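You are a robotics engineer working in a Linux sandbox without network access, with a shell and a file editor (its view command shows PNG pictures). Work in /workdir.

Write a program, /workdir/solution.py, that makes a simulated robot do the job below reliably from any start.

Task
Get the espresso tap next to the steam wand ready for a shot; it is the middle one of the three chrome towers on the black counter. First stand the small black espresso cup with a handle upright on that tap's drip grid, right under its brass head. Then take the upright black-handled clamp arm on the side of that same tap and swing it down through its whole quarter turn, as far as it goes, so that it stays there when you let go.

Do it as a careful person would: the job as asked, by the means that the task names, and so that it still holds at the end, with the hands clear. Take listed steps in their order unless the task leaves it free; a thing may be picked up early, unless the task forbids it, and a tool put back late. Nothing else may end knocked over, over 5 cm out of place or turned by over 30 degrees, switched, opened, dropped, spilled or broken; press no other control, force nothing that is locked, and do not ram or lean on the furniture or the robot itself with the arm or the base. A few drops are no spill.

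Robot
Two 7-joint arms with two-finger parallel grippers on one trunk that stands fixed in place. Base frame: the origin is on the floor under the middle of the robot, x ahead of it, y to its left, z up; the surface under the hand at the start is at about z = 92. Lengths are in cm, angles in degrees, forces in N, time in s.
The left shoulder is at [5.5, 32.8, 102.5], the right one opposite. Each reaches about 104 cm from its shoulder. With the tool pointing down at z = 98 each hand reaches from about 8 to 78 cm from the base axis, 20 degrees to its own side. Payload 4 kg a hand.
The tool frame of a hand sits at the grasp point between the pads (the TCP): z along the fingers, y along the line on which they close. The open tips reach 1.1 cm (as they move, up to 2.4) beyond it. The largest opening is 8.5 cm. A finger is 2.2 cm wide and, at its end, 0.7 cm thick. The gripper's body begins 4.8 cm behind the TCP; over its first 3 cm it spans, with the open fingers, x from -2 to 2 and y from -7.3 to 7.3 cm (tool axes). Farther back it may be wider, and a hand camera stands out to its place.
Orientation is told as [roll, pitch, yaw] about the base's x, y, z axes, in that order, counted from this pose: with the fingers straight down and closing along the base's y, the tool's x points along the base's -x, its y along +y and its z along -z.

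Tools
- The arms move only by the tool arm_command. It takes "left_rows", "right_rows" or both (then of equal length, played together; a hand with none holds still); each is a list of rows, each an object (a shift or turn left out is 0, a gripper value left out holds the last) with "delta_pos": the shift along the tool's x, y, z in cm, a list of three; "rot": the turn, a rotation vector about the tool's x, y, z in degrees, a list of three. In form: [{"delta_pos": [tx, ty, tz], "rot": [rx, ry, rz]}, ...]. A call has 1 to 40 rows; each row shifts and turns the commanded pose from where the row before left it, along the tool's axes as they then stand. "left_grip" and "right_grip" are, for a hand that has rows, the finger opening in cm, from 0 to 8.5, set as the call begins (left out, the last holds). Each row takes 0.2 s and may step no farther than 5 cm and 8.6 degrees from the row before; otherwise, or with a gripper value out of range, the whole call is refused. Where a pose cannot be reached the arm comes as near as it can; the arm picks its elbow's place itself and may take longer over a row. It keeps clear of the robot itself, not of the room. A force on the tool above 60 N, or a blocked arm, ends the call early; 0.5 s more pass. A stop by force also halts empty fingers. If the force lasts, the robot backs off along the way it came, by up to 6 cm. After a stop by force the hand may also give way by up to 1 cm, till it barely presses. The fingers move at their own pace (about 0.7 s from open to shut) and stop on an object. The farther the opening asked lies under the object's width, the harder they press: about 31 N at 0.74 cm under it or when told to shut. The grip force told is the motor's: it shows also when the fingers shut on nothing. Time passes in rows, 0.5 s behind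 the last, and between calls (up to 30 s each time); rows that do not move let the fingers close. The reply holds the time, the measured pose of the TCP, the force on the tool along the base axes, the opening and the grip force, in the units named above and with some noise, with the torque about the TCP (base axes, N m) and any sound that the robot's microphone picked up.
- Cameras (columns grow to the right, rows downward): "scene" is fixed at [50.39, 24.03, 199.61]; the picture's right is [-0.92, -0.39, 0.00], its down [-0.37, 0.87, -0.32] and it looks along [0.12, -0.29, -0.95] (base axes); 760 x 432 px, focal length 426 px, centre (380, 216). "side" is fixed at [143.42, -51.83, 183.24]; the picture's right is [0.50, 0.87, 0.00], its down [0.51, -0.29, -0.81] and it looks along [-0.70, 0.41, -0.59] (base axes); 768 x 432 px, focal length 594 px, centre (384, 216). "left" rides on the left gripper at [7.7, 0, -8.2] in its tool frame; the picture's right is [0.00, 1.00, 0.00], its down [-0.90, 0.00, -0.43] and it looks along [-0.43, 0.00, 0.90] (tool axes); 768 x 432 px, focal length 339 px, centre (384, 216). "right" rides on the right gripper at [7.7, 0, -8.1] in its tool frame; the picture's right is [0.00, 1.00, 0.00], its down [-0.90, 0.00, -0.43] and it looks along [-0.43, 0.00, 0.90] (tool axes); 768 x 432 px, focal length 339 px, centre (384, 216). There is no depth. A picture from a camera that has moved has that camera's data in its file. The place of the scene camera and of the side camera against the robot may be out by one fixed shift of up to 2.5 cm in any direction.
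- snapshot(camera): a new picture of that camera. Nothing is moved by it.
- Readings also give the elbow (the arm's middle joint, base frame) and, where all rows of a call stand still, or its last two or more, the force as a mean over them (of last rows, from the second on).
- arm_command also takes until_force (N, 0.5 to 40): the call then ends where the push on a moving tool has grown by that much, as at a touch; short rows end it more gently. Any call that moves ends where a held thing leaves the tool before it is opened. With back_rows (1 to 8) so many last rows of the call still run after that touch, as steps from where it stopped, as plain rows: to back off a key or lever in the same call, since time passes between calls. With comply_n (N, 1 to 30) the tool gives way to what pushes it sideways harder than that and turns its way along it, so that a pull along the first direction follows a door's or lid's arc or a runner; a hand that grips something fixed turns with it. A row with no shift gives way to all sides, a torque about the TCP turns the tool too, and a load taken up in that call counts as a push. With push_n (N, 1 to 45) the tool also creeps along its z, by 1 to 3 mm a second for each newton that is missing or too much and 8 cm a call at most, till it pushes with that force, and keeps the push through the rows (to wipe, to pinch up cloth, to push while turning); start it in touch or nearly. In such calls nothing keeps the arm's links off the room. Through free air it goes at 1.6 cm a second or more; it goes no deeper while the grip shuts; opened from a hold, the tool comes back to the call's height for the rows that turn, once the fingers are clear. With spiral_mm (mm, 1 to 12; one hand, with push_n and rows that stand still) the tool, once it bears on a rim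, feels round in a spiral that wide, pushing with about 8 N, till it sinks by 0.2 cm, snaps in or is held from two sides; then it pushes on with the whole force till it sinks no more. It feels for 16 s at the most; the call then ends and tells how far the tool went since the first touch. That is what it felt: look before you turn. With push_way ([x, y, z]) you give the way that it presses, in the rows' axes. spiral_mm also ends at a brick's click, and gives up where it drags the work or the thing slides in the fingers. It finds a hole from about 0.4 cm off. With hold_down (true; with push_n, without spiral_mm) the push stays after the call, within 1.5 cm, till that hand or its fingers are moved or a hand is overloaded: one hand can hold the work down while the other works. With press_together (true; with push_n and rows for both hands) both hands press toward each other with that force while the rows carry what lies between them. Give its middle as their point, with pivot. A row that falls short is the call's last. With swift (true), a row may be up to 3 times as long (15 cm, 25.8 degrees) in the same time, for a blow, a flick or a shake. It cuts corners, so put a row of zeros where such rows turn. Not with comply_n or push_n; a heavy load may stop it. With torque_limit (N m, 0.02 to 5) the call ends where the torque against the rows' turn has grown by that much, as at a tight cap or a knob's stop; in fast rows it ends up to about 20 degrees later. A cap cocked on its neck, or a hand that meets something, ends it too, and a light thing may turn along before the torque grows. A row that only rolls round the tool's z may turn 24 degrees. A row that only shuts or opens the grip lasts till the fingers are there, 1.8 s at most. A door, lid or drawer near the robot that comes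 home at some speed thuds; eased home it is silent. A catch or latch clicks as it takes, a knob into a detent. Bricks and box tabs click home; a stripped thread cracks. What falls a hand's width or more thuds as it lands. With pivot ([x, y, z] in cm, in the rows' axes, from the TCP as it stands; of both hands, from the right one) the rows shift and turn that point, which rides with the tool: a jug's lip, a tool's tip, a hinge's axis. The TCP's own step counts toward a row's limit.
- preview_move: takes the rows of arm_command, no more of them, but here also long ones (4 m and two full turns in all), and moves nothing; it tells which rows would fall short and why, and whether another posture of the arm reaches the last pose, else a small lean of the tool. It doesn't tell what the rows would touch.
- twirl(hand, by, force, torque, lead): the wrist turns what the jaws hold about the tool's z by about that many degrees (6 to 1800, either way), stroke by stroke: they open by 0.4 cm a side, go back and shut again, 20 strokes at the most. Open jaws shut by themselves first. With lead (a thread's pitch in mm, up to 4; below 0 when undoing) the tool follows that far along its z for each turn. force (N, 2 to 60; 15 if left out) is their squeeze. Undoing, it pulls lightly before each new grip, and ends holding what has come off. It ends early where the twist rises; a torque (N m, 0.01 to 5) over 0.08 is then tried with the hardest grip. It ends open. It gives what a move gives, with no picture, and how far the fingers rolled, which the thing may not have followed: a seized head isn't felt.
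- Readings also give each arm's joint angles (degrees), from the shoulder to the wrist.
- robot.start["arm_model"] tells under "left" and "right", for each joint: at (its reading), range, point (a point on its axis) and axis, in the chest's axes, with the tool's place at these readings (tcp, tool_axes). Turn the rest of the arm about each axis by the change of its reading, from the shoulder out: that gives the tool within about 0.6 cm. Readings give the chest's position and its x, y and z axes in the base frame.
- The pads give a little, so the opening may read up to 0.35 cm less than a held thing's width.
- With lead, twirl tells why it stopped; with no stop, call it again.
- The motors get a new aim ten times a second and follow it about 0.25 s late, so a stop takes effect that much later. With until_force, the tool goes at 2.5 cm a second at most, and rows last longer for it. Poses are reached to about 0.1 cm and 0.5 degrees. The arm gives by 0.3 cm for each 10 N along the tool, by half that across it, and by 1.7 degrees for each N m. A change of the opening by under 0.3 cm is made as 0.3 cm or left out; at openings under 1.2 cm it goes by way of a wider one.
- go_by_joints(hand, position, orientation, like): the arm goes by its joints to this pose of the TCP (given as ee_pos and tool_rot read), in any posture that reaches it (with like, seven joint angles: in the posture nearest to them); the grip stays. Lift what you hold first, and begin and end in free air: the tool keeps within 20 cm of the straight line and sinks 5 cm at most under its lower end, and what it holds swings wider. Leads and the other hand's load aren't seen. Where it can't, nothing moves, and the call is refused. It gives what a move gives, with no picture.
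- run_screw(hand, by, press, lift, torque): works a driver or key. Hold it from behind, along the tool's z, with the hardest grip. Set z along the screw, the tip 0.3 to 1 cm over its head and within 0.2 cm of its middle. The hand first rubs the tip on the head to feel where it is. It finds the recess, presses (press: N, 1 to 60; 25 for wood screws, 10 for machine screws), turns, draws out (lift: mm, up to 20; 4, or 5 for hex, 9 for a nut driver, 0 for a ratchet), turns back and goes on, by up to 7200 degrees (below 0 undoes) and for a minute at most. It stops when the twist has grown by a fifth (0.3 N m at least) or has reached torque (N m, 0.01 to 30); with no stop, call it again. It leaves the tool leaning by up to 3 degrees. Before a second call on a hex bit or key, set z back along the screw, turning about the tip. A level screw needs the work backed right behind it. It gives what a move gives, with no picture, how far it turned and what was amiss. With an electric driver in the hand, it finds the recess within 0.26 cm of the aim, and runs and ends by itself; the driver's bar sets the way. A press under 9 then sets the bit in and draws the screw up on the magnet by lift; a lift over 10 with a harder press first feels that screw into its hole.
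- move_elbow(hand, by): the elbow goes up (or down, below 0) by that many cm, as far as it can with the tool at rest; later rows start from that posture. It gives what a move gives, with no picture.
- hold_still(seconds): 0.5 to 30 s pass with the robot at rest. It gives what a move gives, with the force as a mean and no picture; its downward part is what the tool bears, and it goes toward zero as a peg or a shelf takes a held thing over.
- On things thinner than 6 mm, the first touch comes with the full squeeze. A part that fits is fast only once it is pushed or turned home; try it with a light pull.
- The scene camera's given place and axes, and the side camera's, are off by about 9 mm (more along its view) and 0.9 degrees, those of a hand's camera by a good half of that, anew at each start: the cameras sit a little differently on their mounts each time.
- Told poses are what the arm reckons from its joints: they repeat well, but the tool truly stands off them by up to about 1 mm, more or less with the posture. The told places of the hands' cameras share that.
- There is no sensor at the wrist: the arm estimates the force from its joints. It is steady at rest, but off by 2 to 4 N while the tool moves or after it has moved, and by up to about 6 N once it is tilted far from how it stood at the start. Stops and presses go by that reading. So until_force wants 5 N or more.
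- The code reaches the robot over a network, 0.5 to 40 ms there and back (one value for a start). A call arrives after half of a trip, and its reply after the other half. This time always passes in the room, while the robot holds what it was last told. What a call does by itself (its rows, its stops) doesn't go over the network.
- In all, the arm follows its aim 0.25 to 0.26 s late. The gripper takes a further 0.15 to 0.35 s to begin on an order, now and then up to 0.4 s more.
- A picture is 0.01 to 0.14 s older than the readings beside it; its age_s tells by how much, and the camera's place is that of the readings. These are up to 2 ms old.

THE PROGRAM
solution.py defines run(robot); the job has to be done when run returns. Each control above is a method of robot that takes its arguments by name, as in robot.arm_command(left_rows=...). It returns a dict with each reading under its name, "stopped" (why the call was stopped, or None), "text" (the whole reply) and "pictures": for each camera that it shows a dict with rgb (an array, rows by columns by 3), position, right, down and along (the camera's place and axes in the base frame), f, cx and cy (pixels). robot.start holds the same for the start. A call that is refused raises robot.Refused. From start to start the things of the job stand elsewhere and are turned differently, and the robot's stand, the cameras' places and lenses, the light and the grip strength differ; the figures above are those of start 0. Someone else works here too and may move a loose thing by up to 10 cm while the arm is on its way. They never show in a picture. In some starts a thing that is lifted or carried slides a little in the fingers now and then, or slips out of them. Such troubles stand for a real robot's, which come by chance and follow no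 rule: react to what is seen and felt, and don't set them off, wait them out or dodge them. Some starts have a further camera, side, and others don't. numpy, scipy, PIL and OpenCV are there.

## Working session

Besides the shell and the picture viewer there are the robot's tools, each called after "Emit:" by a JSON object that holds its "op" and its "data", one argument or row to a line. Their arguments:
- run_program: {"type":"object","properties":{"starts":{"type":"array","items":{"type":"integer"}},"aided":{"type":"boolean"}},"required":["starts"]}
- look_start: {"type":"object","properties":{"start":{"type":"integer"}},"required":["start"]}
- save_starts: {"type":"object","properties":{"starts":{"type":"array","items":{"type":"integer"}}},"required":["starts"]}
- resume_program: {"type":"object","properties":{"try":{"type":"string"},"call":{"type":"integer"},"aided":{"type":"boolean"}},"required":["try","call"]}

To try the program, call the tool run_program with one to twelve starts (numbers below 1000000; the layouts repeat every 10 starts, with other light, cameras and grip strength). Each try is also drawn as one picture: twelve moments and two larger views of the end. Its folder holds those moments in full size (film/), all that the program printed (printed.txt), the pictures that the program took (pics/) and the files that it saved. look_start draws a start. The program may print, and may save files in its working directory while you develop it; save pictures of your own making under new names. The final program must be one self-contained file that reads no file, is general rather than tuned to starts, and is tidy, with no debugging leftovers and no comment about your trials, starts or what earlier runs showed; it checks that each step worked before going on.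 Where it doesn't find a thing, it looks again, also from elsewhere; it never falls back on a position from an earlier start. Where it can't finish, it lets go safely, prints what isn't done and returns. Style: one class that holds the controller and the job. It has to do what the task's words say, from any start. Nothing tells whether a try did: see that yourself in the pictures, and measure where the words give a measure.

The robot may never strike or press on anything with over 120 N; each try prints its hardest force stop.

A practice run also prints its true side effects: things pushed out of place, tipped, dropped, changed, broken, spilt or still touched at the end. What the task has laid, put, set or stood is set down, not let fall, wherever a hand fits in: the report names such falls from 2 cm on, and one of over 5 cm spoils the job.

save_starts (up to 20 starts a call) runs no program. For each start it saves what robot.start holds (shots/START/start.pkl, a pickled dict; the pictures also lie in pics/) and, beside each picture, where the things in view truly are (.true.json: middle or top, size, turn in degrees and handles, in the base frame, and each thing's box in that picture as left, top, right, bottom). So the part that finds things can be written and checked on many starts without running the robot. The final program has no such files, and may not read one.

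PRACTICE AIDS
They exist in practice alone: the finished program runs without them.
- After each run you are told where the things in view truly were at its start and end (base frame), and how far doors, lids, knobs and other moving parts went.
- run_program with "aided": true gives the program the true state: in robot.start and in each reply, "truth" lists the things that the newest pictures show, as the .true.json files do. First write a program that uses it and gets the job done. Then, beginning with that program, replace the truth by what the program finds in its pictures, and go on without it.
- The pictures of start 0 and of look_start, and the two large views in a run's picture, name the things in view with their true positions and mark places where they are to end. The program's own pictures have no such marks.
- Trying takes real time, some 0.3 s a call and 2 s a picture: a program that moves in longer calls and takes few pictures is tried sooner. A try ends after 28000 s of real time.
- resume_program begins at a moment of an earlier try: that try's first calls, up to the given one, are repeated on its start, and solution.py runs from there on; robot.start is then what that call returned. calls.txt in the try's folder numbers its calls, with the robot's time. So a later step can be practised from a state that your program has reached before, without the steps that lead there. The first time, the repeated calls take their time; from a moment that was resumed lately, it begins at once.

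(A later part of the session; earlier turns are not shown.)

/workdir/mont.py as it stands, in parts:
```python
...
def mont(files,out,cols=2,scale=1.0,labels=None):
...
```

```bash
cd /workdir; cat dev.py exp1.py; ls runs runs/004_start2; cat t5.py
```

```text
import pickle, time as _t
np.set_printoptions(precision=2,suppress=True,linewidth=170)
class Logged:
    def __init__(s,r): s.r=r; s.start=r.start; s.Refused=r.Refused; s.truth=None; s.verbose=True
    def __getattr__(s,n):
        f=getattr(s.r,n)
        def g(**k):
            try: o=f(**k)
            except s.r.Refused as e:
                print('  REFUSED',n,e); raise
            if 'truth' in o: s.truth=o['truth']
            h=k.get('hand') or ('left' if 'left_rows' in k else 'right' if 'right_rows' in k else None)
            if h and 'time' in o and s.verbose:
                print(f"  {o['time']:.1f} {n[:5]} {h[0]} {len(k.get(h+'_rows',[]))} {o[h+'_ee_pos']} F{o[h+'_wrist_force']} o{o[h+'_opening']} g{o[h+'_finger_force']} q{np.round(o[h+'_joint angles']).astype(int).tolist()}",
                      ('like err %.1f'%abs(np.array(k['like'])-o[h+'_joint angles']).max()) if 'like' in k else '',o['stopped'] or '',[l for l in o['text'].split('\n') if 'sound' in l or 'hear' in l] or '')
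            return o
        return g
class Dev(Barista):
    def __init__(s,r):
        super().__init__(r); s.saved=[]
    def look(s,hand):
        t=_t.process_time();n=len(s.views);c=super().look(hand)
        print('look',hand,'ok' if c else None,len(s.views[-1].points) if len(s.views)>n else 'NOMARKS','bar',s.bar,'mount',s.mounts[hand],'cpu %.1f'%(_t.process_time()-t))
        if c:
            s.saved.append(dict(cam=SimpleNamespace(**{**vars(c),'grey':c.grey.astype(np.uint8)}),bar=s.bar.copy(),truth=s.robot.truth,holding=s.holding,pose=s.pose(hand),time=s.readings['time']))
            pickle.dump(s.saved,open('views.pkl','wb'))
        return c
    def watch_cup(s,hand):
        o=super().watch_cup(hand)
        print('  cup',o,s.cup and (s.cup.place[:2],s.cup.handle,round(float(s.cup.votes.max()),1),s.cup.looks))
        return o
def run(robot):
    b=Dev(Logged(robot))
    sc,b.bar=b.spot_bar(dict(robot.start['pictures']['scene']));print(sc,b.bar)
    hand='left' if b.bar[1]>14 else 'right'
    for tg,yaw,m in(((-2,16),10,8),((-2,20),-25,4),((-2,24),35,4)):
        print('view',b.view_from(hand,tg,yaw,m));b.watch_cup(hand)
    plan=b.plan_cup(hand);print(plan and (plan.yaw,plan.depth))
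    print('travel',b.travel(hand,plan.postures));b.watch_cup(hand)
    for st in(1,2):
        g=b.cup_pose(b.cup.place,plan.yaw,plan.depth)
        print(b.follow(hand,[b.approach(g)[st]],1.0,until_force=10));b.watch_cup(hand)
    print(b.grip(hand,4.8));b.watch_cup(hand)
    for poses,retreat in b.carries(b.cup.place,b.cup.handle,plan.yaw,plan.depth):
        if len(b.rehearse(hand,b.joints(hand)[None],route([g]+poses+retreat))[0]): break
    b.holding=hand
    print(b.follow(hand,poses[:1],0.3))
    c=b.look(hand);print('held',b.fit_lining(c,b.cup.place+(0,0,LINING_HEIGHT+LIFT)))
    print(b.follow(hand,poses[1:4],2,4))
    print(b.follow(hand,poses[4:],1,until_force=10))
    c=b.look(hand);print('held',b.fit_lining(c,(0,0,LINING_HEIGHT+LIFT)))
    print(b.follow(hand,[shifted(retreat[0],0,-0.4)],0.1,until_force=5));print(b.readings['text'])
    b.grip(hand,OPEN);b.holding=None
    print(b.follow(hand,retreat[1:],1.0));b.watch_cup(hand)
    lp=b.plan_lever(hand);print(lp.hold)
    b.grip(hand,4.5)
    print('travel',b.travel(hand,lp.postures));b.look(hand)
    print(b.follow(hand,lp.come[1:],1.0,until_force=10));b.look(hand)
    print(b.grip(hand,0));b.look(hand)
    last=lp.come[1]
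    for a in list(range(8,80,8))+[80,83,86,89,92]:
        p=b.lever_pose(a,*lp.hold)
        ok=b.follow(hand,[p],0.4,start=last);last=p
        F=np.array(b.readings[hand+'_wrist_force']);ax=lever_axis(a);tan=lever_axis(a+90)
        lev=[t['now'] for t in b.robot.truth if t['name']=='right espresso tap clamp lever'] if b.robot.truth else None
        print('A',a,ok,'tang %.1f rad %.1f side %.1f'%(F@tan,F@ax,F[1]),b.readings[hand+'_wrist_torque'],'dp',b.pose(hand)[0]-p[0],lev)
        if not ok or np.linalg.norm(F)>45: break
    b.look(hand)
    b.grip(hand,3.5);b.look(hand)
    b.follow(hand,[shifted(b.pose(hand),9)],1.0);b.look(hand)
runs:
002_start0
003_start0
004_start2

runs/004_start2:
calls.txt
film
film.png
pics
printed.txt
solution.py
views.pkl
from core import *
import pickle,time,sys
np.set_printoptions(precision=1,suppress=True,linewidth=150)
L=[(73,-8.5,73.1,28.4,-107),(73,21.5,72.9,58.7,-142),(78,-23.5,77.7,10.8,27),(78,6.5,74.2,43.8,74),(68,-23.5,63.9,11.8,173),(68,46.5,71.1,79.2,4),(73,31.5,67.9,60.4,115),(73,31.5,75.1,63.8,97),(78,26.5,73.5,59.5,-8),(73,-38.5,73,-3.6,48)]
def mk(s):
    b=Barista(SimpleNamespace(start=pickle.load(open(f'shots/{s}/start.pkl','rb'))))
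    x,y,cx,cy,h=L[s%10];b.bar=np.array([x,y,92.3,0.])
    b.cup=SimpleNamespace(place=np.array([cx-x,cy-y,0])-1.3*heading(h),handle=h)
    return b
if __name__=='__main__':
  for s in range(10):
    b=mk(s)
    t=time.time();g=b.grasps();print(s,b.bar[:2],b.cup.place[:2],b.cup.handle,g[:4],len(g),round(time.time()-t,1))
    for h in HANDS:
        t=time.time();p=b.plan_cup(h);t1=time.time();l=b.plan_lever(h)
        print('   ',h,p and (p.yaw,p.depth,len(p.postures),p.postures[0]),round(t1-t,1),'| lever',l and (l.hold,len(l.postures)),round(time.time()-t1,1))
```

View /workdir/runs/004_start2/film.png

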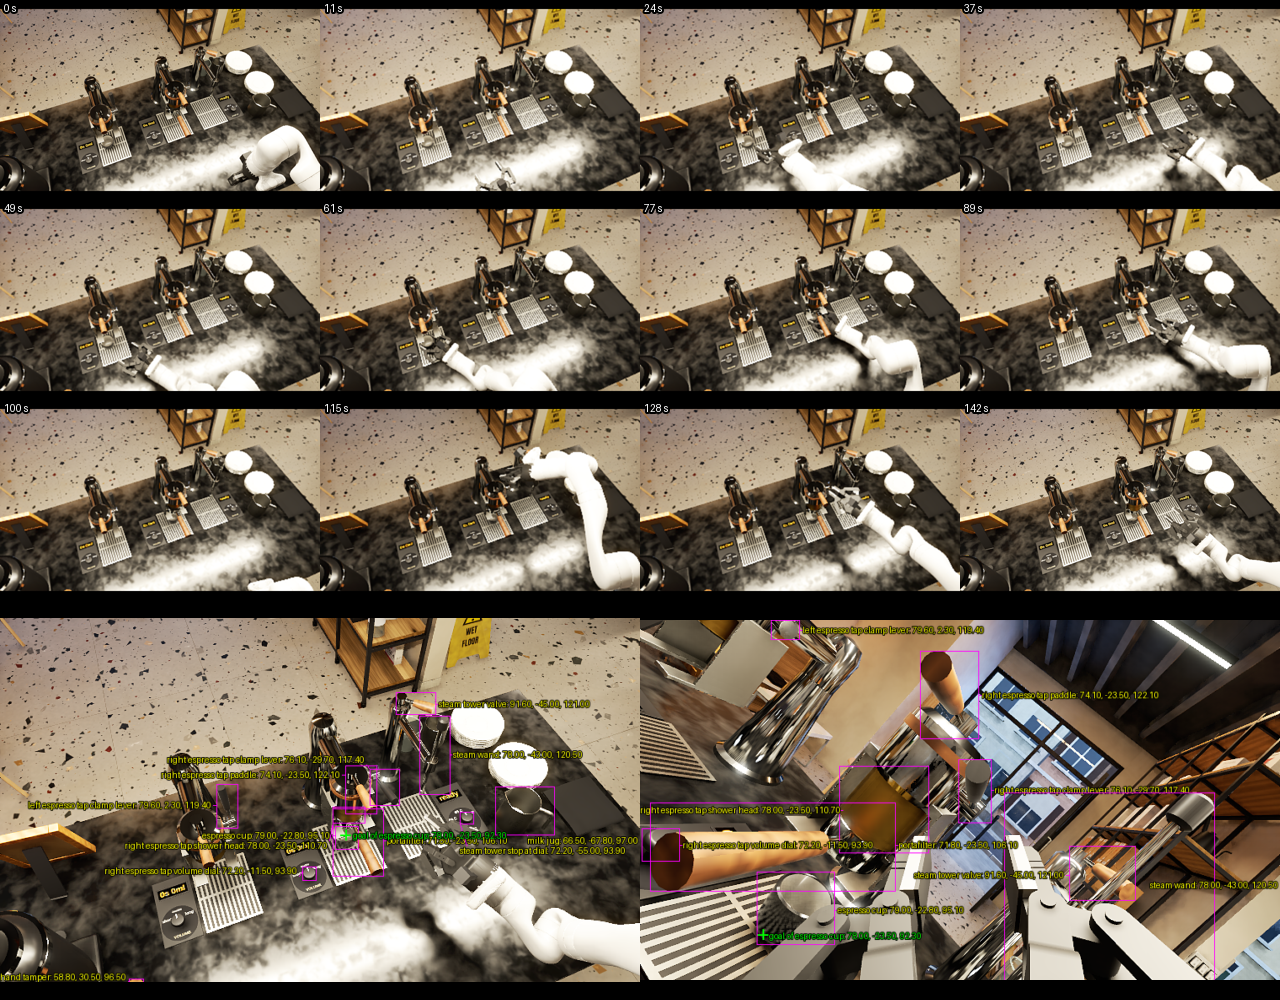

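```bash
cd /workdir; cat runs/004_start2/printed.txt | cut -c1-220 | head -120; ls runs/004_start2/pics | head -50
```

```text
0.642290472984314 [ 75.43 -21.17  92.3    0.  ]
  2.8 go_by r 0 [47.17, -16.67, 109.07] F[-0.2, -0.8, 0.1] o8.51 g0.0 q[75, -1, 57, 105, -6, 50, 134] like err 1.4  
  5.7 go_by r 0 [51.32, -4.77, 107.5] F[1.0, -0.3, -1.0] o8.51 g0.0 q[67, 5, 38, 117, -19, 12, 94] like err 0.6  
  8.3 go_by r 0 [52.53, -2.8, 107.18] F[-0.7, 1.0, -0.7] o8.51 g0.1 q[59, 10, 19, 130, -32, -27, 54] like err 1.0  
  11.0 go_by r 0 [50.78, -9.16, 109.28] F[0.0, 2.5, -1.3] o8.51 g0.0 q[52, 17, 0, 142, -46, -66, 15] like err 0.3  
view True
look right ok 15 bar [ 78.65 -23.71  92.22  -0.24] mount [-0.   -0.45 -0.28 -0.55 -0.35  0.58] cpu 0.8
  cup True (array([-1.29, 33.82]), np.float64(246.0), 2.9, 1)
  14.9 go_by r 0 [57.92, -1.47, 111.46] F[-0.6, 0.7, -0.5] o8.51 g0.1 q[61, 34, 2, 111, -72, -75, 32] like err 1.9  
  17.0 go_by r 0 [55.88, 6.15, 104.16] F[-0.8, -0.8, 0.8] o8.51 g0.0 q[66, 51, -1, 80, -97, -87, 50] like err 1.2  
view True
look right ok 21 bar [ 78.16 -23.52  92.23  -0.13] mount [-0.23 -0.13 -0.66 -0.46 -0.45  0.5 ] cpu 0.1
  cup True (array([-1.5 , 33.82]), np.float64(72.0), 5.7, 2)
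  21.4 go_by r 0 [67.95, 6.9, 111.0] F[0.7, 1.0, -1.7] o8.51 g0.1 q[50, 36, -1, 91, -73, -49, 37] like err 0.2  
  24.0 go_by r 0 [65.66, 1.51, 111.61] F[-0.9, 1.2, -2.1] o8.51 g0.1 q[30, 21, -4, 102, -50, -12, 27] like err 3.9  
  26.6 go_by r 0 [51.5, -13.13, 104.58] F[1.4, 1.6, -0.1] o8.51 g0.1 q[18, 5, 2, 114, -24, 27, 13] like err 1.8  
  29.2 go_by r 0 [27.16, -32.89, 99.72] F[2.5, 1.3, -1.8] o8.51 g0.0 q[2, -10, 2, 125, 0, 65, 0] like err 1.8  
  31.7 go_by r 0 [42.63, -41.74, 99.07] F[-1.5, -0.5, 0.3] o8.51 g0.0 q[-3, -3, 3, 128, 19, 30, -7] like err 1.8  
  34.1 go_by r 0 [54.32, -41.78, 101.79] F[-2.2, 1.1, -0.8] o8.51 g0.0 q[-11, 5, 1, 130, 34, -4, -9] like err 3.8  
  36.6 go_by r 0 [58.32, -33.15, 104.47] F[0.6, 0.1, -0.8] o8.51 g0.0 q[-20, 12, -2, 132, 56, -39, -18] like err 1.9  
  39.1 go_by r 0 [52.87, -22.8, 109.25] F[3.2, 0.9, -2.4] o8.51 g0.0 q[-27, 20, -3, 135, 75, -73, -24] like err 2.9  
view True
look right ok 10 bar [ 77.99 -23.48  92.24  -0.21] mount [-0.26 -0.05 -0.8  -0.44 -0.46  0.58] cpu 0.1
  cup True (array([-1.27, 33.88]), np.float64(72.0), 4.6, 3)
(35, 0.7)
  43.0 go_by r 0 [58.6, -16.47, 122.33] F[-0.6, 0.8, -2.8] o8.51 g0.1 q[-3, 5, -5, 130, 38, -51, -12] like err 3.5  
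  45.6 go_by r 0 [51.95, -8.67, 133.35] F[-0.4, 2.2, -2.5] o8.51 g0.0 q[27, -10, -1, 125, 0, -30, 0] like err 1.0  
  47.5 go_by r 0 [62.11, -1.72, 119.71] F[1.5, 1.0, -1.1] o8.51 g0.0 q[27, 16, -1, 121, 3, -47, -1] like err 0.8  
  49.4 go_by r 0 [66.48, 3.21, 100.96] F[-0.3, 2.2, -0.4] o8.51 g0.0 q[27, 43, -1, 116, 8, -63, -2] like err 0.9  
travel True
look right ok 4 bar [ 78.   -23.48  92.24  -0.07] mount [-0.17 -0.02 -0.82 -0.46 -0.6   0.5 ] cpu 0.1
  cup True (array([-1.32, 33.81]), np.float64(72.0), 3.8, 4)
  53.6 arm_c r 7 [70.85, 6.25, 97.27] F[-0.8, 0.4, -2.1] o8.51 g0.1 q[28, 50, -1, 106, 7, -60, -2]   
True
look right ok NOMARKS bar [ 78.   -23.48  92.24  -0.07] mount [-0.17 -0.02 -0.82 -0.46 -0.6   0.5 ] cpu 0.0
  cup True (array([-1.21, 33.87]), np.float64(204.0), 5.6, 5)
  58.2 arm_c r 7 [76.18, 9.94, 96.62] F[-0.1, 2.0, 1.2] o8.51 g0.0 q[29, 55, -1, 92, 7, -51, -3]  stopped in row 7 (right hand): the force on the tool changed by as much as was asked; the commanded pose now lies on the r
False
look right ok NOMARKS bar [ 78.   -23.48  92.24  -0.07] mount [-0.17 -0.02 -0.82 -0.46 -0.6   0.5 ] cpu 0.0
  cup True (array([-1.21, 33.86]), np.float64(264.0), 5.9, 6)
  61.2 arm_c r 4 [76.17, 9.93, 96.65] F[0.5, 3.9, 4.8] o6.24 g37.4 q[28, 55, -1, 92, 7, -51, -3]   
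6.24
look right ok NOMARKS bar [ 78.   -23.48  92.24  -0.07] mount [-0.17 -0.02 -0.82 -0.46 -0.6   0.5 ] cpu 0.0
  cup True (array([-1.21, 33.89]), np.float64(264.0), 8.7, 7)
  63.4 arm_c r 2 [76.23, 9.97, 96.66] F[-1.0, 1.5, -0.6] o6.24 g37.5 q[28, 55, -1, 92, 7, -51, -3]   
True
look right ok NOMARKS bar [ 78.   -23.48  92.24  -0.07] mount [-0.17 -0.02 -0.82 -0.46 -0.6   0.5 ] cpu 0.0
held [-1.16 33.88  5.47]
  70.3 arm_c r 26 [62.3, -30.8, 96.92] F[0.4, 4.0, -3.4] o6.24 g38.0 q[-13, 48, 18, 126, 60, -92, -13]   
True
  77.5 arm_c r 17 [77.53, -23.73, 97.14] F[-1.7, 1.6, -3.9] o6.24 g38.1 q[-2, 52, 13, 102, 47, -73, -26]   
True
look right ok 6 bar [ 77.99 -23.5   92.24  -0.2 ] mount [-0.24 -0.02 -0.78 -0.43 -0.48  0.57] cpu 0.1
held [0.11 0.41 5.86]
  81.0 arm_c r 15 [77.48, -23.73, 96.63] F[1.5, 2.7, -1.6] o6.19 g37.4 q[-2, 52, 13, 102, 48, -73, -26]  stopped in row 10 (right hand): the force on the tool changed by as much as was asked; the commanded pose now lies 
False
time: 81.0
left_ee_pos: [37.41, 33.52, 112.94]
left_tool_rot: [0.0, -0.1, 0.0]
left_wrist_force: [-1.2, 0.5, 0.7]
left_wrist_torque: [0.0, -0.32, -0.17]
left_opening: 8.51
left_finger_force: 0.0
left_joint angles: [-107.6, -17.5, -80.5, 89.8, -17.3, 92.9, -153.4]
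left_elbow: [9.0, 19.98, 142.4]
right_ee_pos: [77.48, -23.73, 96.63]
right_tool_rot: [0.4, 83.6, -144.6]
right_wrist_force: [1.5, 2.7, -1.6]
right_wrist_torque: [0.12, -0.11, -0.29]
right_opening: 6.19
right_finger_force: 37.4
right_joint angles: [-1.7, 52.5, 13.3, 102.1, 48.0, -72.9, -26.5]
right_elbow: [39.39, -34.5, 128.01]
right joints allow a turn about the tool's z of: [350.0, -310.0]
chest position: [0.0, 0.0, 102.48]
chest axes: [[1.0, 0.0, 0.0], [0.0, 1.0, 0.0], [0.0, 0.0, 1.0]]
stopped in row 10 (right hand): the force on the tool changed by as much as was asked; the commanded pose now lies on the row's line, as far along as the tool got
  82.8 arm_c r 4 [77.48, -23.8, 96.68] F[1.4, 2.1, -1.6] o8.51 g0.0 q[-2, 53, 13, 102, 48, -73, -27]   
  86.1 arm_c r 14 [67.62, -30.76, 100.93] F[2.8, 3.4, -1.9] o8.51 g0.2 q[-11, 43, 17, 117, 59, -83, -24]   
True
look right ok 7 bar [ 78.02 -23.46  92.24  -0.09] mount [-0.2  -0.02 -0.81 -0.43 -0.61  0.53] cpu 0.1
  cup True (array([-0.18,  0.15]), np.float64(135.0), 4.5, 1)
(35, 40, 0.7)
  89.3 arm_c r 4 [67.64, -30.71, 100.91] F[2.9, 3.4, -2.0] o4.48 g0.1 q[-11, 43, 17, 117, 59, -83, -24]   
  92.0 go_by r 0 [69.46, -41.15, 100.57] F[1.3, 2.2, -1.3] o4.51 g0.1 q[-12, 30, 11, 119, 44, -46, -16] like err 1.9  
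  94.5 go_by r 0 [61.09, -48.14, 99.79] F[1.2, 0.0, -0.7] o4.48 g0.1 q[-9, 17, 10, 121, 31, -10, -13] like err 1.6  
  97.1 go_by r 0 [45.61, -45.9, 98.34] F[1.3, -0.4, 0.2] o4.51 g0.1 q[-9, 3, 4, 123, 15, 28, -6] like err 0.5  
  99.7 go_by r 0 [26.97, -35.86, 99.68] F[1.1, -1.3, 0.0] o4.51 g0.1 q[-6, -10, 2, 125, 0, 65, -1] like err 2.6  
  102.2 go_by r 0 [58.09, -50.96, 119.27] F[-1.4, -0.8, -0.2] o4.51 g0.1 q[-11, 0, -1, 103, 36, 30, -35] like err 2.2  
  104.7 go_by r 0 [75.3, -44.09, 143.28] F[-0.7, 0.6, -1.1] o4.51 g0.1 q[-10, 11, 2, 81, 71, -7, -70] like err 0.8  
  107.2 go_by r 0 [78.54, -30.54, 145.29] F[-0.2, 0.6, 0.3] o4.48 g0.1 q[-12, 21, 4, 59, 105, -43, -105] like err 3.5  
  109.8 go_by r 0 [74.55, -33.86, 130.21] F[-0.2, 3.6, -0.5] o4.51 g0.1 q[-14, 31, 6, 37, 138, -79, -139] like err 5.8  
travel True
look right ok 11 bar [ 78.03 -23.46  92.3   -0.07] mount [-0.18 -0.06 -0.83 -0.41 -0.62  0.52] cpu 0.1
  115.0 arm_c r 9 [80.25, -29.92, 124.43] F[1.1, 0.6, -0.7] o4.51 g0.1 q[-9, 37, 5, 37, 140, -71, -140]   
True
look right ok 9 bar [ 78.05 -23.46  92.32  -0.08] mount [-0.19 -0.08 -0.83 -0.39 -0.6   0.53] cpu 0.1
  118.1 arm_c r 4 [80.23, -29.98, 124.48] F[1.9, 0.0, -0.8] o1.48 g38.2 q[-9, 37, 5, 37, 141, -71, -140]   
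1.48
look right ok 9 bar [ 78.06 -23.46  92.34  -0.09] mount [-0.19 -0.1  -0.82 -0.38 -0.6   0.53] cpu 0.1
  120.5 arm_c r 3 [79.31, -29.95, 124.54] F[7.5, 1.0, -1.7] o1.48 g38.0 q[-11, 31, 2, 52, 137, -59, -129]   
A 8 True tang -7.6 rad -1.2 side 1.0 [0.27, -0.18, -0.19] dp [ 0.2   0.02 -0.09] [6.6]
  121.6 arm_c r 3 [78.25, -29.99, 124.54] F[8.0, 0.6, -1.8] o1.48 g38.3 q[-13, 27, -2, 63, 131, -50, -116]   
A 16 True tang -7.9 rad -2.4 side 0.6 [0.61, -0.44, -0.19] dp [ 0.26 -0.02 -0.04] [14.3]
  122.7 arm_c r 3 [77.14, -29.94, 124.36] F[7.8, 0.9, -1.8] o1.48 g37.6 q[-17, 23, -6, 73, 122, -42, -102]   
A 24 True tang -7.3 rad -3.4 side 0.9 [0.47, -0.55, -0.12] dp [ 0.24  0.03 -0.02] [22.7]
  123.8 arm_c r 3 [76.11, -29.94, 124.07] F[8.0, 0.3, 0.6] o1.48 g37.6 q[-23, 22, -14, 81, 112, -36, -85]   
A 32 True tang -7.7 rad -2.2 side 0.3 [0.34, -0.32, -0.05] dp [0.27 0.02 0.05] [30.5]
  124.9 arm_c r 3 [75.04, -29.93, 123.57] F[7.5, 2.2, -0.4] o1.48 g37.4 q[-28, 21, -20, 89, 96, -33, -63]   
A 40 True tang -6.4 rad -3.9 side 2.2 [0.33, -0.6, -0.27] dp [0.2  0.03 0.04] [38.9]
  126.0 arm_c r 3 [74.15, -29.91, 123.03] F[10.0, 1.4, 1.5] o1.48 g37.7 q[-31, 21, -23, 96, 80, -34, -40]   
A 48 True tang -9.0 rad -4.7 side 1.4 [0.31, -0.2, 0.0] dp [0.24 0.05 0.13] [46.8]
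  127.1 arm_c r 3 [73.28, -29.88, 122.3] F[8.9, 0.6, 1.2] o1.48 g38.2 q[-32, 22, -22, 102, 65, -40, -20]   
A 56 True tang -7.2 rad -5.3 side 0.6 [0.44, -0.51, 0.19] dp [0.2  0.08 0.15] [55.1]
  128.3 arm_c r 3 [72.52, -29.88, 121.44] F[10.4, -0.3, 1.2] o1.48 g37.3 q[-31, 24, -21, 106, 55, -48, -4]   
A 64 True tang -7.3 rad -7.5 side -0.3 [0.27, -0.47, 0.56] dp [0.17 0.08 0.15] [63.4]
  129.4 arm_c r 3 [71.91, -29.86, 120.52] F[8.6, 1.9, 2.6] o1.48 g37.8 q[-30, 27, -20, 110, 49, -57, 9]   
A 72 True tang -6.6 rad -6.1 side 1.9 [0.25, -0.45, -0.02] dp [0.15 0.1  0.18] [71.4]
  130.5 arm_c r 3 [71.41, -29.82, 119.54] F[8.3, 2.9, 2.2] o1.48 g38.3 q[-29, 31, -19, 113, 45, -66, 20]   
A 80 True tang -5.1 rad -6.9 side 2.9 [0.5, -0.41, -0.08] dp [0.12 0.14 0.23] [79.4]
000_left.json
000_left.png
000_right.json
000_right.png
000_scene.json
000_scene.png
000_side.json
000_side.png
008_right.json
008_right.png
013_right.json
013_right.png
026_right.json
026_right.png
034_right.json
034_right.png
038_right.json
038_right.png
041_right.json
041_right.png
045_right.json
045_right.png
048_right.json
048_right.png
054_right.json
054_right.png
060_right.json
060_right.png
075_right.json
075_right.png
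079_right.json
079_right.png
082_right.json
082_right.png
101_right.json
101_right.png
104_right.json
104_right.png
107_right.json
107_right.png
```

```bash
cd /workdir; P=runs/004_start2/pics; python3 mont.py a.png 3 0.66 $P/008_right.png $P/013_right.png $P/026_right.png $P/034_right.png $P/038_right.png $P/041_right.png $P/045_right.png $P/048_right.png $P/054_right.png; cat mont.py; grep -n "stopped" runs/004_start2/printed.txt | cut -c1-500
```

```text
import sys,cv2,numpy as np
def mont(files,out,cols=2,scale=1.0,labels=None):
    ims=[]
    for i,f in enumerate(files):
        im=cv2.imread(f) if isinstance(f,str) else f.copy()
        if scale!=1: im=cv2.resize(im,None,fx=scale,fy=scale,interpolation=cv2.INTER_AREA if scale<1 else cv2.INTER_CUBIC)
        lab=labels[i] if labels else (f[-40:] if isinstance(f,str) else str(i))
        cv2.putText(im,lab,(5,15),0,0.5,(0,255,255),1)
        ims.append(im)
    H=max(i.shape[0] for i in ims);W=max(i.shape[1] for i in ims)
    rows=(len(ims)+cols-1)//cols
    M=np.zeros((rows*H,cols*W,3),np.uint8)
    for i,im in enumerate(ims):
        r,c=divmod(i,cols);M[r*H:r*H+im.shape[0],c*W:c*W+im.shape[1]]=im
    cv2.imwrite(out,M)
if __name__=='__main__':
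    mont(sys.argv[4:],sys.argv[1],int(sys.argv[2]),float(sys.argv[3]))
37:  58.2 arm_c r 7 [76.18, 9.94, 96.62] F[-0.1, 2.0, 1.2] o8.51 g0.0 q[29, 55, -1, 92, 7, -51, -3]  stopped in row 7 (right hand): the force on the tool changed by as much as was asked; the commanded pose now lies on the row's line, as far along as the tool got 
55:  81.0 arm_c r 15 [77.48, -23.73, 96.63] F[1.5, 2.7, -1.6] o6.19 g37.4 q[-2, 52, 13, 102, 48, -73, -26]  stopped in row 10 (right hand): the force on the tool changed by as much as was asked; the commanded pose now lies on the row's line, as far along as the tool got 
77:stopped in row 10 (right hand): the force on the tool changed by as much as was asked; the commanded pose now lies on the row's line, as far along as the tool got
```

View /workdir/v/a.png

```text
The path /workdir/v/a.png does not exist. Please provide a valid path.
```

```bash
cd /workdir; mv a.png v/a.png
```

```text
(no output)
```

View /workdir/v/a.png

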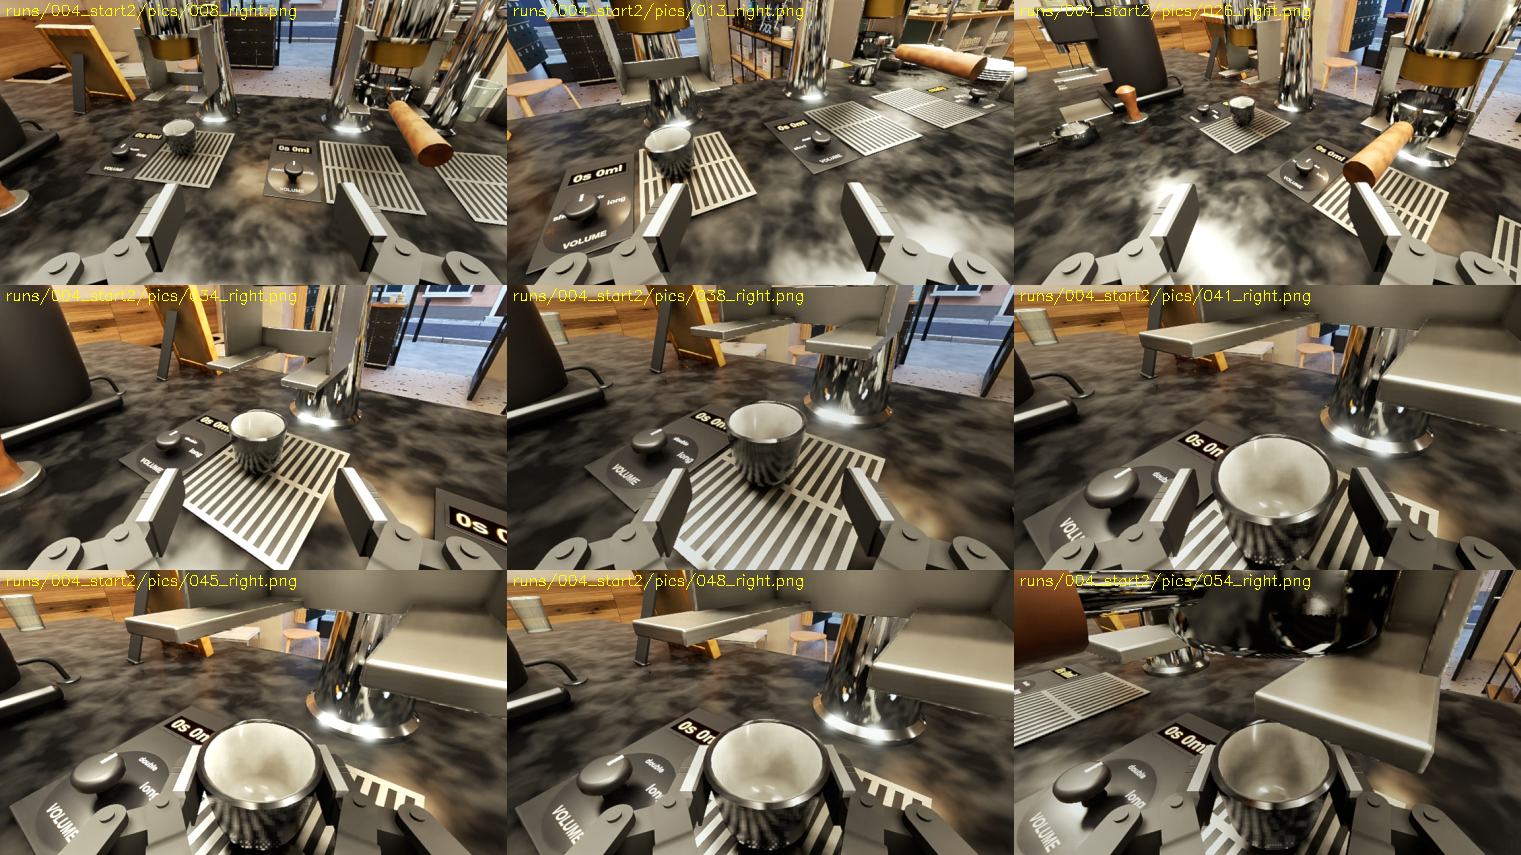

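```bash
cd /workdir; ls runs/004_start2/film; cat runs/004_start2/calls.txt | sed -n 30,62p | cut -c1-160; python3 - <<'E'
import cv2,glob
fs=sorted(glob.glob('runs/004_start2/film/*'))
print(cv2.imread(fs[0]).shape)
from mont import mont
ims=[cv2.imread(f) for f in fs]
mont([ims[i][230:432,200:600] for i in (4,5,6,7)],'v/a.png',2,2.0)
E
```

```text
00_0s.png
01_11s.png
02_24s.png
03_37s.png
04_49s.png
05_61s.png
06_77s.png
07_89s.png
08_100s.png
09_115s.png
10_128s.png
11_142s.png
30 58.2 s arm_command
31 59.2 s hold_still
32 59.2 s snapshot
33 61.2 s arm_command
34 62.2 s hold_still
35 62.3 s snapshot
36 63.4 s arm_command
37 64.4 s hold_still
38 64.5 s snapshot
39 70.3 s arm_command
40 77.5 s arm_command
41 78.5 s hold_still
42 78.5 s snapshot
43 81.0 s arm_command
44 82.8 s arm_command
45 86.1 s arm_command
46 87.1 s hold_still
47 87.1 s snapshot
48 89.3 s arm_command
49 92.0 s go_by_joints
50 94.5 s go_by_joints
51 97.1 s go_by_joints
52 99.7 s go_by_joints
53 102.2 s go_by_joints
54 104.7 s go_by_joints
55 107.2 s go_by_joints
56 109.8 s go_by_joints
57 110.8 s hold_still
58 110.8 s snapshot
59 115.0 s arm_command
60 116.0 s hold_still
61 116.0 s snapshot
62 118.1 s arm_command
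(400, 640, 3)
```

View /workdir/v/a.png

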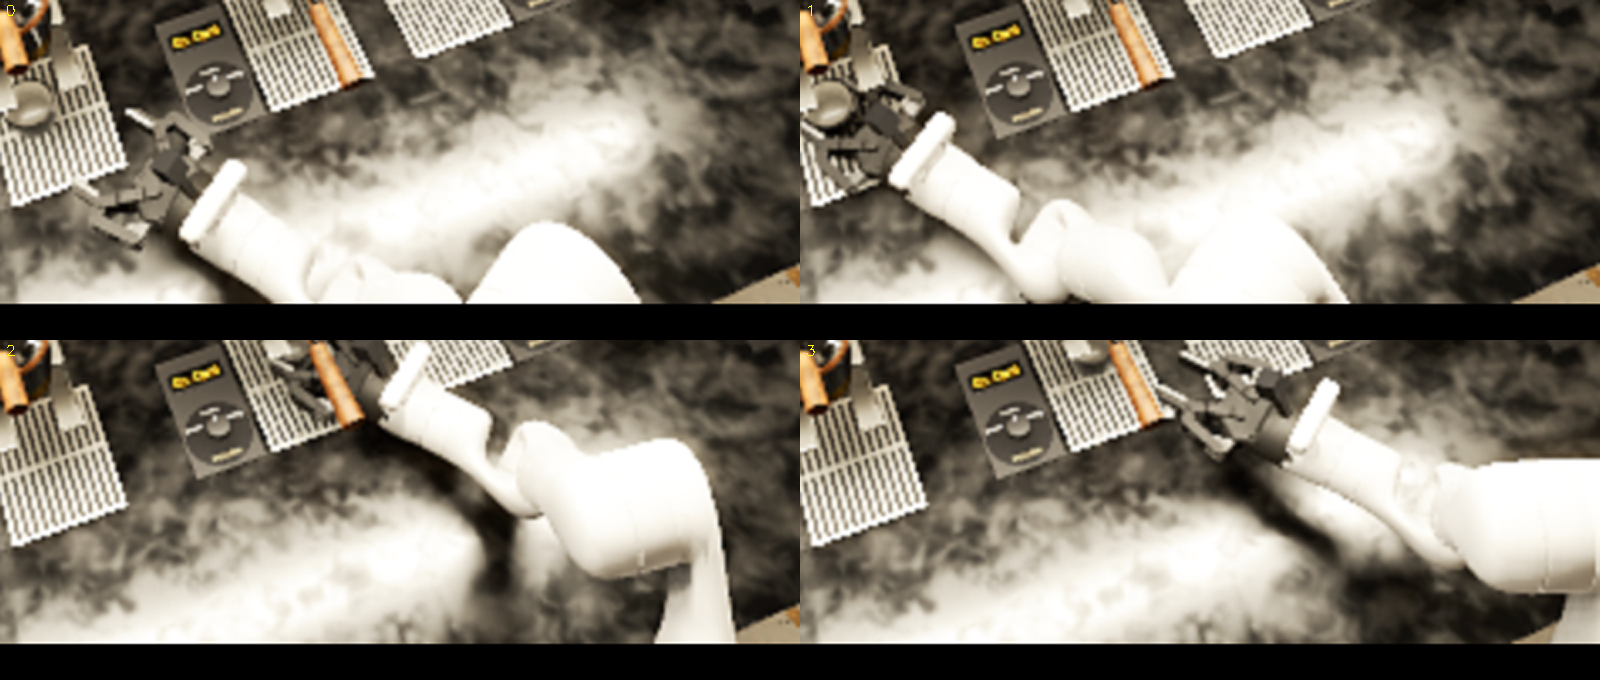

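```bash
cd /workdir; cat > solution.py <<'E'
import numpy as np
from scipy.spatial.transform import Rotation as R
np.set_printoptions(precision=2,suppress=True,linewidth=170)
DOWN=np.diag([-1.,1,-1])
def run(robot):
    st={'r':robot.start}
    def axes(): return R.from_euler('xyz',st['r']['right_tool_rot'],degrees=True).as_matrix()@DOWN
    def show(t):
        r=st['r'];A=axes()
        print(t,r['right_ee_pos'],r['right_tool_rot'],'F',r['right_wrist_force'],'T',r['right_wrist_torque'],'toolF',np.array(r['right_wrist_force'])@A,'toolT',np.array(r['right_wrist_torque'])@A,(r['stopped'] or '')[:20])
    def mv(d,n=1,**k):
        st['r']=robot.arm_command(right_rows=[{'delta_pos':(np.array(d)@axes()/n).tolist()}]*n+[{}]*3,**k);show(str(d))
    show('start')
    for i in range(9):
        mv((0,0,-0.15))
        if np.linalg.norm(st['r']['right_wrist_force'])>20: break
    mv((0,0,97.2-st['r']['right_ee_pos'][2]),2)
    mv((5.35,3.72,0),6)
    for i in range(9):
        mv((0,0,-0.15))
        if np.linalg.norm(st['r']['right_wrist_force'])>20: break
    mv((0,0,1),2)
E
```

```text
(no output)
```

Emit:
{"op": "resume_program", "data": {
  "try": "004_start2",
  "call": 28
}}

```text
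start 2: the program ran to its end; ended at 84 s after 21 calls; force stops 0; side effects: none; picture: runs/005_start2/film.png
truly, at the start (base frame, cm): espresso cup middle [77.7, 10.8, 95.1], turned 27.0 degrees; right espresso tap drip tray top [78.0, -23.5, 92.3], turned -90.0 degrees; right espresso tap clamp lever middle [79.6, -29.7, 119.4], turned to 0.0 degrees (shut 0.0, open 85.0); portafilter middle [40.6, 30.0, 93.6], turned -90.0 degrees; hand tamper middle [58.8, 30.5, 96.5], turned 90.0 degrees; espresso grinder hopper gate middle [59.1, 47.0, 124.0], slid to 0.0 (shut 0.0, open 3.0); knock drawer middle [48.8, 39.4, 78.2], slid to 0.0 (shut 0.0, open 31.2); right espresso tap paddle middle [74.1, -23.5, 122.1], turned to 0.0 degrees (shut 0.0, open 50.0); portafilter middle [71.8, -23.5, 106.1], turned -90.0 degrees; left espresso tap volume dial middle [72.2, 20.5, 93.9], turned to 60.0 degrees (shut 0.0, open 120.0); right espresso tap shower head middle [78.0, -23.5, 113.4], slid to 0.0 (shut 0.0, open 2.7); steam wand middle [78.0, -43.0, 120.5], slid to 0.0 (shut 0.0, open 9.8); top bar tool drawer middle [53.5, -39.0, 73.9], slid to 0.0 (shut 0.0, open 40.6)
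truly, at the end (base frame, cm): espresso cup middle [77.7, 10.8, 95.1], turned 27.0 degrees; right espresso tap drip tray top [78.0, -23.5, 92.3], turned -90.0 degrees; right espresso tap clamp lever middle [79.6, -29.7, 119.4], turned to 0.0 degrees (shut 0.0, open 85.0); left espresso tap volume dial middle [72.2, 20.5, 93.9], turned to 60.0 degrees (shut 0.0, open 120.0); left espresso tap shower head middle [78.0, 8.5, 113.4], slid to 0.0 (shut 0.0, open 2.7); portafilter middle [40.6, 30.0, 93.6], turned -90.0 degrees; right espresso tap volume dial middle [72.2, -11.5, 93.9], turned to 60.0 degrees (shut 0.0, open 120.0); left espresso tap clamp lever middle [79.6, 2.3, 119.4], turned to 0.0 degrees (shut 0.0, open 85.0); left espresso tap paddle middle [74.1, 8.5, 122.1], turned to 0.0 degrees (shut 0.0, open 50.0); hand tamper middle [58.8, 30.5, 96.5], turned 90.0 degrees; espresso grinder hopper gate middle [59.1, 47.0, 124.0], slid to 0.0 (shut 0.0, open 3.0); portafilter middle [71.8, -23.5, 106.1], turned -90.0 degrees; knock drawer middle [48.8, 39.4, 78.2], slid to 0.0 (shut 0.0, open 31.2); right espresso tap shower head middle [78.0, -23.5, 113.4], slid to 0.0 (shut 0.0, open 2.7); framed notice middle [94.7, 45.6, 102.3], turned 84.0 degrees; right espresso tap paddle middle [74.1, -23.5, 122.1], turned to 0.0 degrees (shut 0.0, open 50.0)
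truly, parts that move: right espresso tap clamp lever turns from 0 (shut) to 85 (open) degrees: 0 at the start, 0 to 0 on the way, 0 at the end; espresso grinder hopper gate slides from 0 (shut) to 30 (open) mm: 0 at the start, 0 to 0 on the way, 0 at the end; knock drawer slides from 0 (shut) to 312 (open) mm: 0 at the start, 0 to 0 on the way, 0 at the end; right espresso tap paddle turns from 0 (shut) to 50 (open) degrees: 0 at the start, 0 to 0 on the way, 0 at the end; left espresso tap volume dial turns from 0 (shut) to 120 (open) degrees: 60 at the start, 60 to 60 on the way, 60 at the end; right espresso tap shower head slides from 0 (shut) to 27 (open) mm: 0 at the start, 0 to 0 on the way, 0 at the end; steam wand slides from 0 (shut) to 98 (open) mm: 0 at the start, 0 to 0 on the way, 0 at the end; top bar tool drawer slides from 0 (shut) to 406 (open) mm: 0 at the start, 0 to 0 on the way, 0 at the end
5.4] F [0.0, 2.0, -0.3] T [-0.07, 0.0, -0.21] toolF [-0.18 -1.64  1.17] toolT [-0.21 -0.04 -0.04] 
(0, 0, -0.15) [70.86, 6.23, 96.5] [-0.2, 84.1, -145.3] F [-0.1, 2.1, -0.1] T [-0.14, 0.0, -0.24] toolF [ 0.01 -1.78  1.12] toolT [-0.25 -0.08 -0.09] 
(0, 0, -0.15) [70.85, 6.26, 96.37] [0.4, 83.9, -144.8] F [0.7, 2.9, 1.7] T [-0.26, 0.09, -0.29] toolF [ 1.93 -1.98  2.04] toolT [-0.31 -0.22 -0.13] 
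(0, 0, -0.15) [70.86, 6.27, 96.34] [0.4, 83.7, -144.7] F [0.6, 2.5, 3.8] T [-0.36, 0.25, -0.26] toolF [ 3.99 -1.7   1.49] toolT [-0.27 -0.41 -0.12] 
(0, 0, -0.15) [70.86, 6.25, 96.33] [0.4, 83.5, -144.8] F [-0.1, 2.3, 4.8] T [-0.43, 0.33, -0.33] toolF [ 4.91 -1.94  0.68] toolT [-0.35 -0.52 -0.13] 
(0, 0, 0.8700000000000045) [70.82, 6.24, 96.89] [-0.2, 84.1, -145.3] F [0.4, 2.5, -3.7] T [0.19, -0.43, -0.39] toolF [-3.5  -1.82  2.13] toolT [-0.4   0.46 -0.05] 
(5.35, 3.72, 0) [76.2, 9.93, 96.84] [-0.2, 84.1, -145.3] F [0.1, 0.7, -1.7] T [-0.02, -0.26, -0.23] toolF [-1.64 -0.52  0.65] toolT [-0.25  0.2  -0.14] 
(0, 0, -0.15) [76.17, 9.93, 96.68] [0.0, 84.0, -145.2] F [0.9, 1.0, -0.8] T [-0.02, -0.12, -0.14] toolF [-0.66 -0.31  1.39] toolT [-0.15  0.09 -0.07] 
(0, 0, -0.15) [76.18, 9.95, 96.65] [0.4, 83.8, -144.7] F [1.0, 1.0, 0.8] T [-0.11, -0.02, -0.14] toolF [ 0.95 -0.25  1.3 ] toolT [-0.15 -0.05 -0.09] 
(0, 0, -0.15) [76.19, 9.95, 96.63] [0.4, 83.7, -144.7] F [0.9, 0.8, 2.1] T [-0.18, 0.08, -0.14] toolF [ 2.22 -0.14  0.96] toolT [-0.15 -0.17 -0.09] 
(0, 0, -0.15) [76.22, 9.95, 96.62] [0.4, 83.6, -144.7] F [0.8, 0.6, 3.9] T [-0.28, 0.23, -0.13] toolF [ 3.99 -0.03  0.56] toolT [-0.14 -0.35 -0.08] 
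(0, 0, -0.15) [76.22, 9.95, 96.61] [0.4, 83.4, -144.8] F [0.5, 0.3, 5.0] T [-0.34, 0.33, -0.07] toolF [5.03 0.04 0.  ] toolT [-0.08 -0.47 -0.08] 
(0, 0, -0.15) [76.23, 9.96, 96.59] [0.4, 83.3, -144.8] F [0.4, 0.2, 6.1] T [-0.4, 0.41, -0.1] toolF [ 6.11  0.07 -0.27] toolT [-0.11 -0.57 -0.08] 
(0, 0, -0.15) [76.24, 9.96, 96.57] [0.4, 83.2, -144.8] F [0.2, 0.1, 7.7] T [-0.48, 0.54, -0.09] toolF [ 7.67  0.04 -0.69] toolT [-0.1  -0.72 -0.07] 
(0, 0, -0.15) [76.25, 9.99, 96.55] [0.4, 83.1, -144.8] F [-0.2, -0.1, 8.9] T [-0.54, 0.65, -0.11] toolF [ 8.81 -0.02 -1.29] toolT [-0.12 -0.84 -0.06] 
(0, 0, -0.15) [76.25, 9.99, 96.53] [0.4, 82.9, -144.8] F [-0.3, -0.2, 9.9] T [-0.6, 0.73, -0.13] toolF [ 9.78  0.   -1.58] toolT [-0.14 -0.94 -0.06] 
(0, 0, 1) [76.21, 9.95, 96.63] [0.4, 83.6, -144.8] F [0.4, 0.7, 0.5] T [-0.11, -0.1, -0.2] toolF [ 0.58 -0.35  0.67] toolT [-0.22  0.02 -0.12]
```

```bash
cd /workdir; cat > solution.py <<'E'
import numpy as np
from scipy.spatial.transform import Rotation as R
np.set_printoptions(precision=2,suppress=True,linewidth=170)
DOWN=np.diag([-1.,1,-1])
def aim(yaw,dip): return (R.from_euler('z',yaw,degrees=True)*R.from_euler('y',dip,degrees=True)).as_matrix()@np.array([[0.,0,1],[0,-1,0],[1,0,0]])
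def run(robot):
    st={'r':robot.start}
    def axes(): return R.from_euler('xyz',st['r']['right_tool_rot'],degrees=True).as_matrix()@DOWN
    def fz(): 
        r=st['r'];return np.array(r['right_wrist_force']),np.array(r['right_wrist_torque'])@axes()
    def mv(d,n=1,**k):
        st['r']=robot.arm_command(right_rows=[{'delta_pos':(np.array(d)@axes()/n).tolist()}]*n+[{}]*2,**k)
    def rot(A):
        v=R.from_matrix(axes().T@A).as_rotvec(degrees=True);n=int(np.linalg.norm(v)/3)+1
        st['r']=robot.arm_command(right_rows=[{'rot':(v/n).tolist()}]*n)
    mv((-8,-6,1),6)
    for dip in (3,6,9,12,15,20,30):
        rot(aim(35,dip))
        mv((0,0,-0.3),2);F0,T0=fz()
        for i in range(30):
            mv((0,0,-0.25));F,T=fz()
            if F[2]-F0[2]>4.5: break
        A=axes()
        print(dip,'true dip %.1f'%np.degrees(-np.arcsin(A[2,2])),'z %.2f'%(st['r']['right_ee_pos'][2]-92),'dF',F-F0,'dT',T-T0,'lever %.1f'%(100*(T-T0)[1]/(F-F0)[2]))
        mv((0,0,1.8),3)
E
```

```text
(no output)
```

Emit:
{"op": "resume_program", "data": {
  "try": "004_start2",
  "call": 28
}}

```text
start 2: the program ran to its end; ended at 145 s after 78 calls; force stops 0; side effects: none; picture: runs/006_start2/film.png
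truly, at the start (base frame, cm): espresso cup middle [77.7, 10.8, 95.1], turned 27.0 degrees; right espresso tap drip tray top [78.0, -23.5, 92.3], turned -90.0 degrees; right espresso tap clamp lever middle [79.6, -29.7, 119.4], turned to 0.0 degrees (shut 0.0, open 85.0); portafilter middle [40.6, 30.0, 93.6], turned -90.0 degrees; hand tamper middle [58.8, 30.5, 96.5], turned 90.0 degrees; espresso grinder hopper gate middle [59.1, 47.0, 124.0], slid to 0.0 (shut 0.0, open 3.0); knock drawer middle [48.8, 39.4, 78.2], slid to 0.0 (shut 0.0, open 31.2); right espresso tap paddle middle [74.1, -23.5, 122.1], turned to 0.0 degrees (shut 0.0, open 50.0); portafilter middle [71.8, -23.5, 106.1], turned -90.0 degrees; left espresso tap volume dial middle [72.2, 20.5, 93.9], turned to 60.0 degrees (shut 0.0, open 120.0); right espresso tap shower head middle [78.0, -23.5, 113.4], slid to 0.0 (shut 0.0, open 2.7); steam wand middle [78.0, -43.0, 120.5], slid to 0.0 (shut 0.0, open 9.8); top bar tool drawer middle [53.5, -39.0, 73.9], slid to 0.0 (shut 0.0, open 40.6)
truly, at the end (base frame, cm): espresso cup middle [77.7, 10.8, 95.1], turned 27.0 degrees; right espresso tap drip tray top [78.0, -23.5, 92.3], turned -90.0 degrees; right espresso tap clamp lever middle [79.6, -29.7, 119.4], turned to 0.0 degrees (shut 0.0, open 85.0); right espresso tap volume dial middle [72.2, -11.5, 93.9], turned to 60.0 degrees (shut 0.0, open 120.0); portafilter middle [40.6, 30.0, 93.6], turned -90.0 degrees; left espresso tap volume dial middle [72.2, 20.5, 93.9], turned to 60.0 degrees (shut 0.0, open 120.0); left espresso tap shower head middle [78.0, 8.5, 113.4], slid to 0.0 (shut 0.0, open 2.7); hand tamper middle [58.8, 30.5, 96.5], turned 90.0 degrees; espresso grinder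 hopper gate middle [59.1, 47.0, 124.0], slid to 0.0 (shut 0.0, open 3.0); portafilter middle [71.8, -23.5, 106.1], turned -90.0 degrees; left espresso tap clamp lever middle [79.6, 2.3, 119.4], turned to 0.0 degrees (shut 0.0, open 85.0); left espresso tap paddle middle [74.1, 8.5, 122.1], turned to 0.0 degrees (shut 0.0, open 50.0); right espresso tap shower head middle [78.0, -23.5, 113.4], slid to 0.0 (shut 0.0, open 2.7); knock drawer middle [48.8, 39.4, 78.2], slid to 0.0 (shut 0.0, open 31.2); right espresso tap paddle middle [74.1, -23.5, 122.1], turned to 0.0 degrees (shut 0.0, open 50.0)
truly, parts that move: right espresso tap clamp lever turns from 0 (shut) to 85 (open) degrees: 0 at the start, 0 to 0 on the way, 0 at the end; espresso grinder hopper gate slides from 0 (shut) to 30 (open) mm: 0 at the start, 0 to 0 on the way, 0 at the end; knock drawer slides from 0 (shut) to 312 (open) mm: 0 at the start, 0 to 0 on the way, 0 at the end; right espresso tap paddle turns from 0 (shut) to 50 (open) degrees: 0 at the start, 0 to 0 on the way, 0 at the end; left espresso tap volume dial turns from 0 (shut) to 120 (open) degrees: 60 at the start, 60 to 60 on the way, 60 at the end; right espresso tap shower head slides from 0 (shut) to 27 (open) mm: 0 at the start, 0 to 0 on the way, 0 at the end; steam wand slides from 0 (shut) to 98 (open) mm: 0 at the start, 0 to 0 on the way, 0 at the end; top bar tool drawer slides from 0 (shut) to 406 (open) mm: 0 at the start, 0 to 0 on the way, 0 at the end
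3 true dip 3.9 z 4.74 dF [ 0.9 -1.3  4.9] dT [ 0.3  -0.41  0.05] lever -8.3
6 true dip 6.4 z 4.34 dF [0.8 0.4 5.4] dT [ 0.12 -0.52  0.05] lever -9.6
9 true dip 9.0 z 3.93 dF [0.9 1.9 6.2] dT [-0.16 -0.73 -0.03] lever -11.8
12 true dip 12.6 z 3.34 dF [-1.2 -0.4  7.2] dT [-0.06 -0.85 -0.02] lever -11.8
15 true dip 15.5 z 2.89 dF [0.8 0.2 5.7] dT [ 0.07 -0.69 -0.07] lever -12.2
20 true dip 20.3 z 2.09 dF [-1.1  0.8  5.1] dT [-0.12 -0.58  0.11] lever -11.3
30 true dip 29.7 z 1.50 dF [-2.4 -1.7  6.8] dT [-0.   -0.02 -0.03] lever -0.3
```

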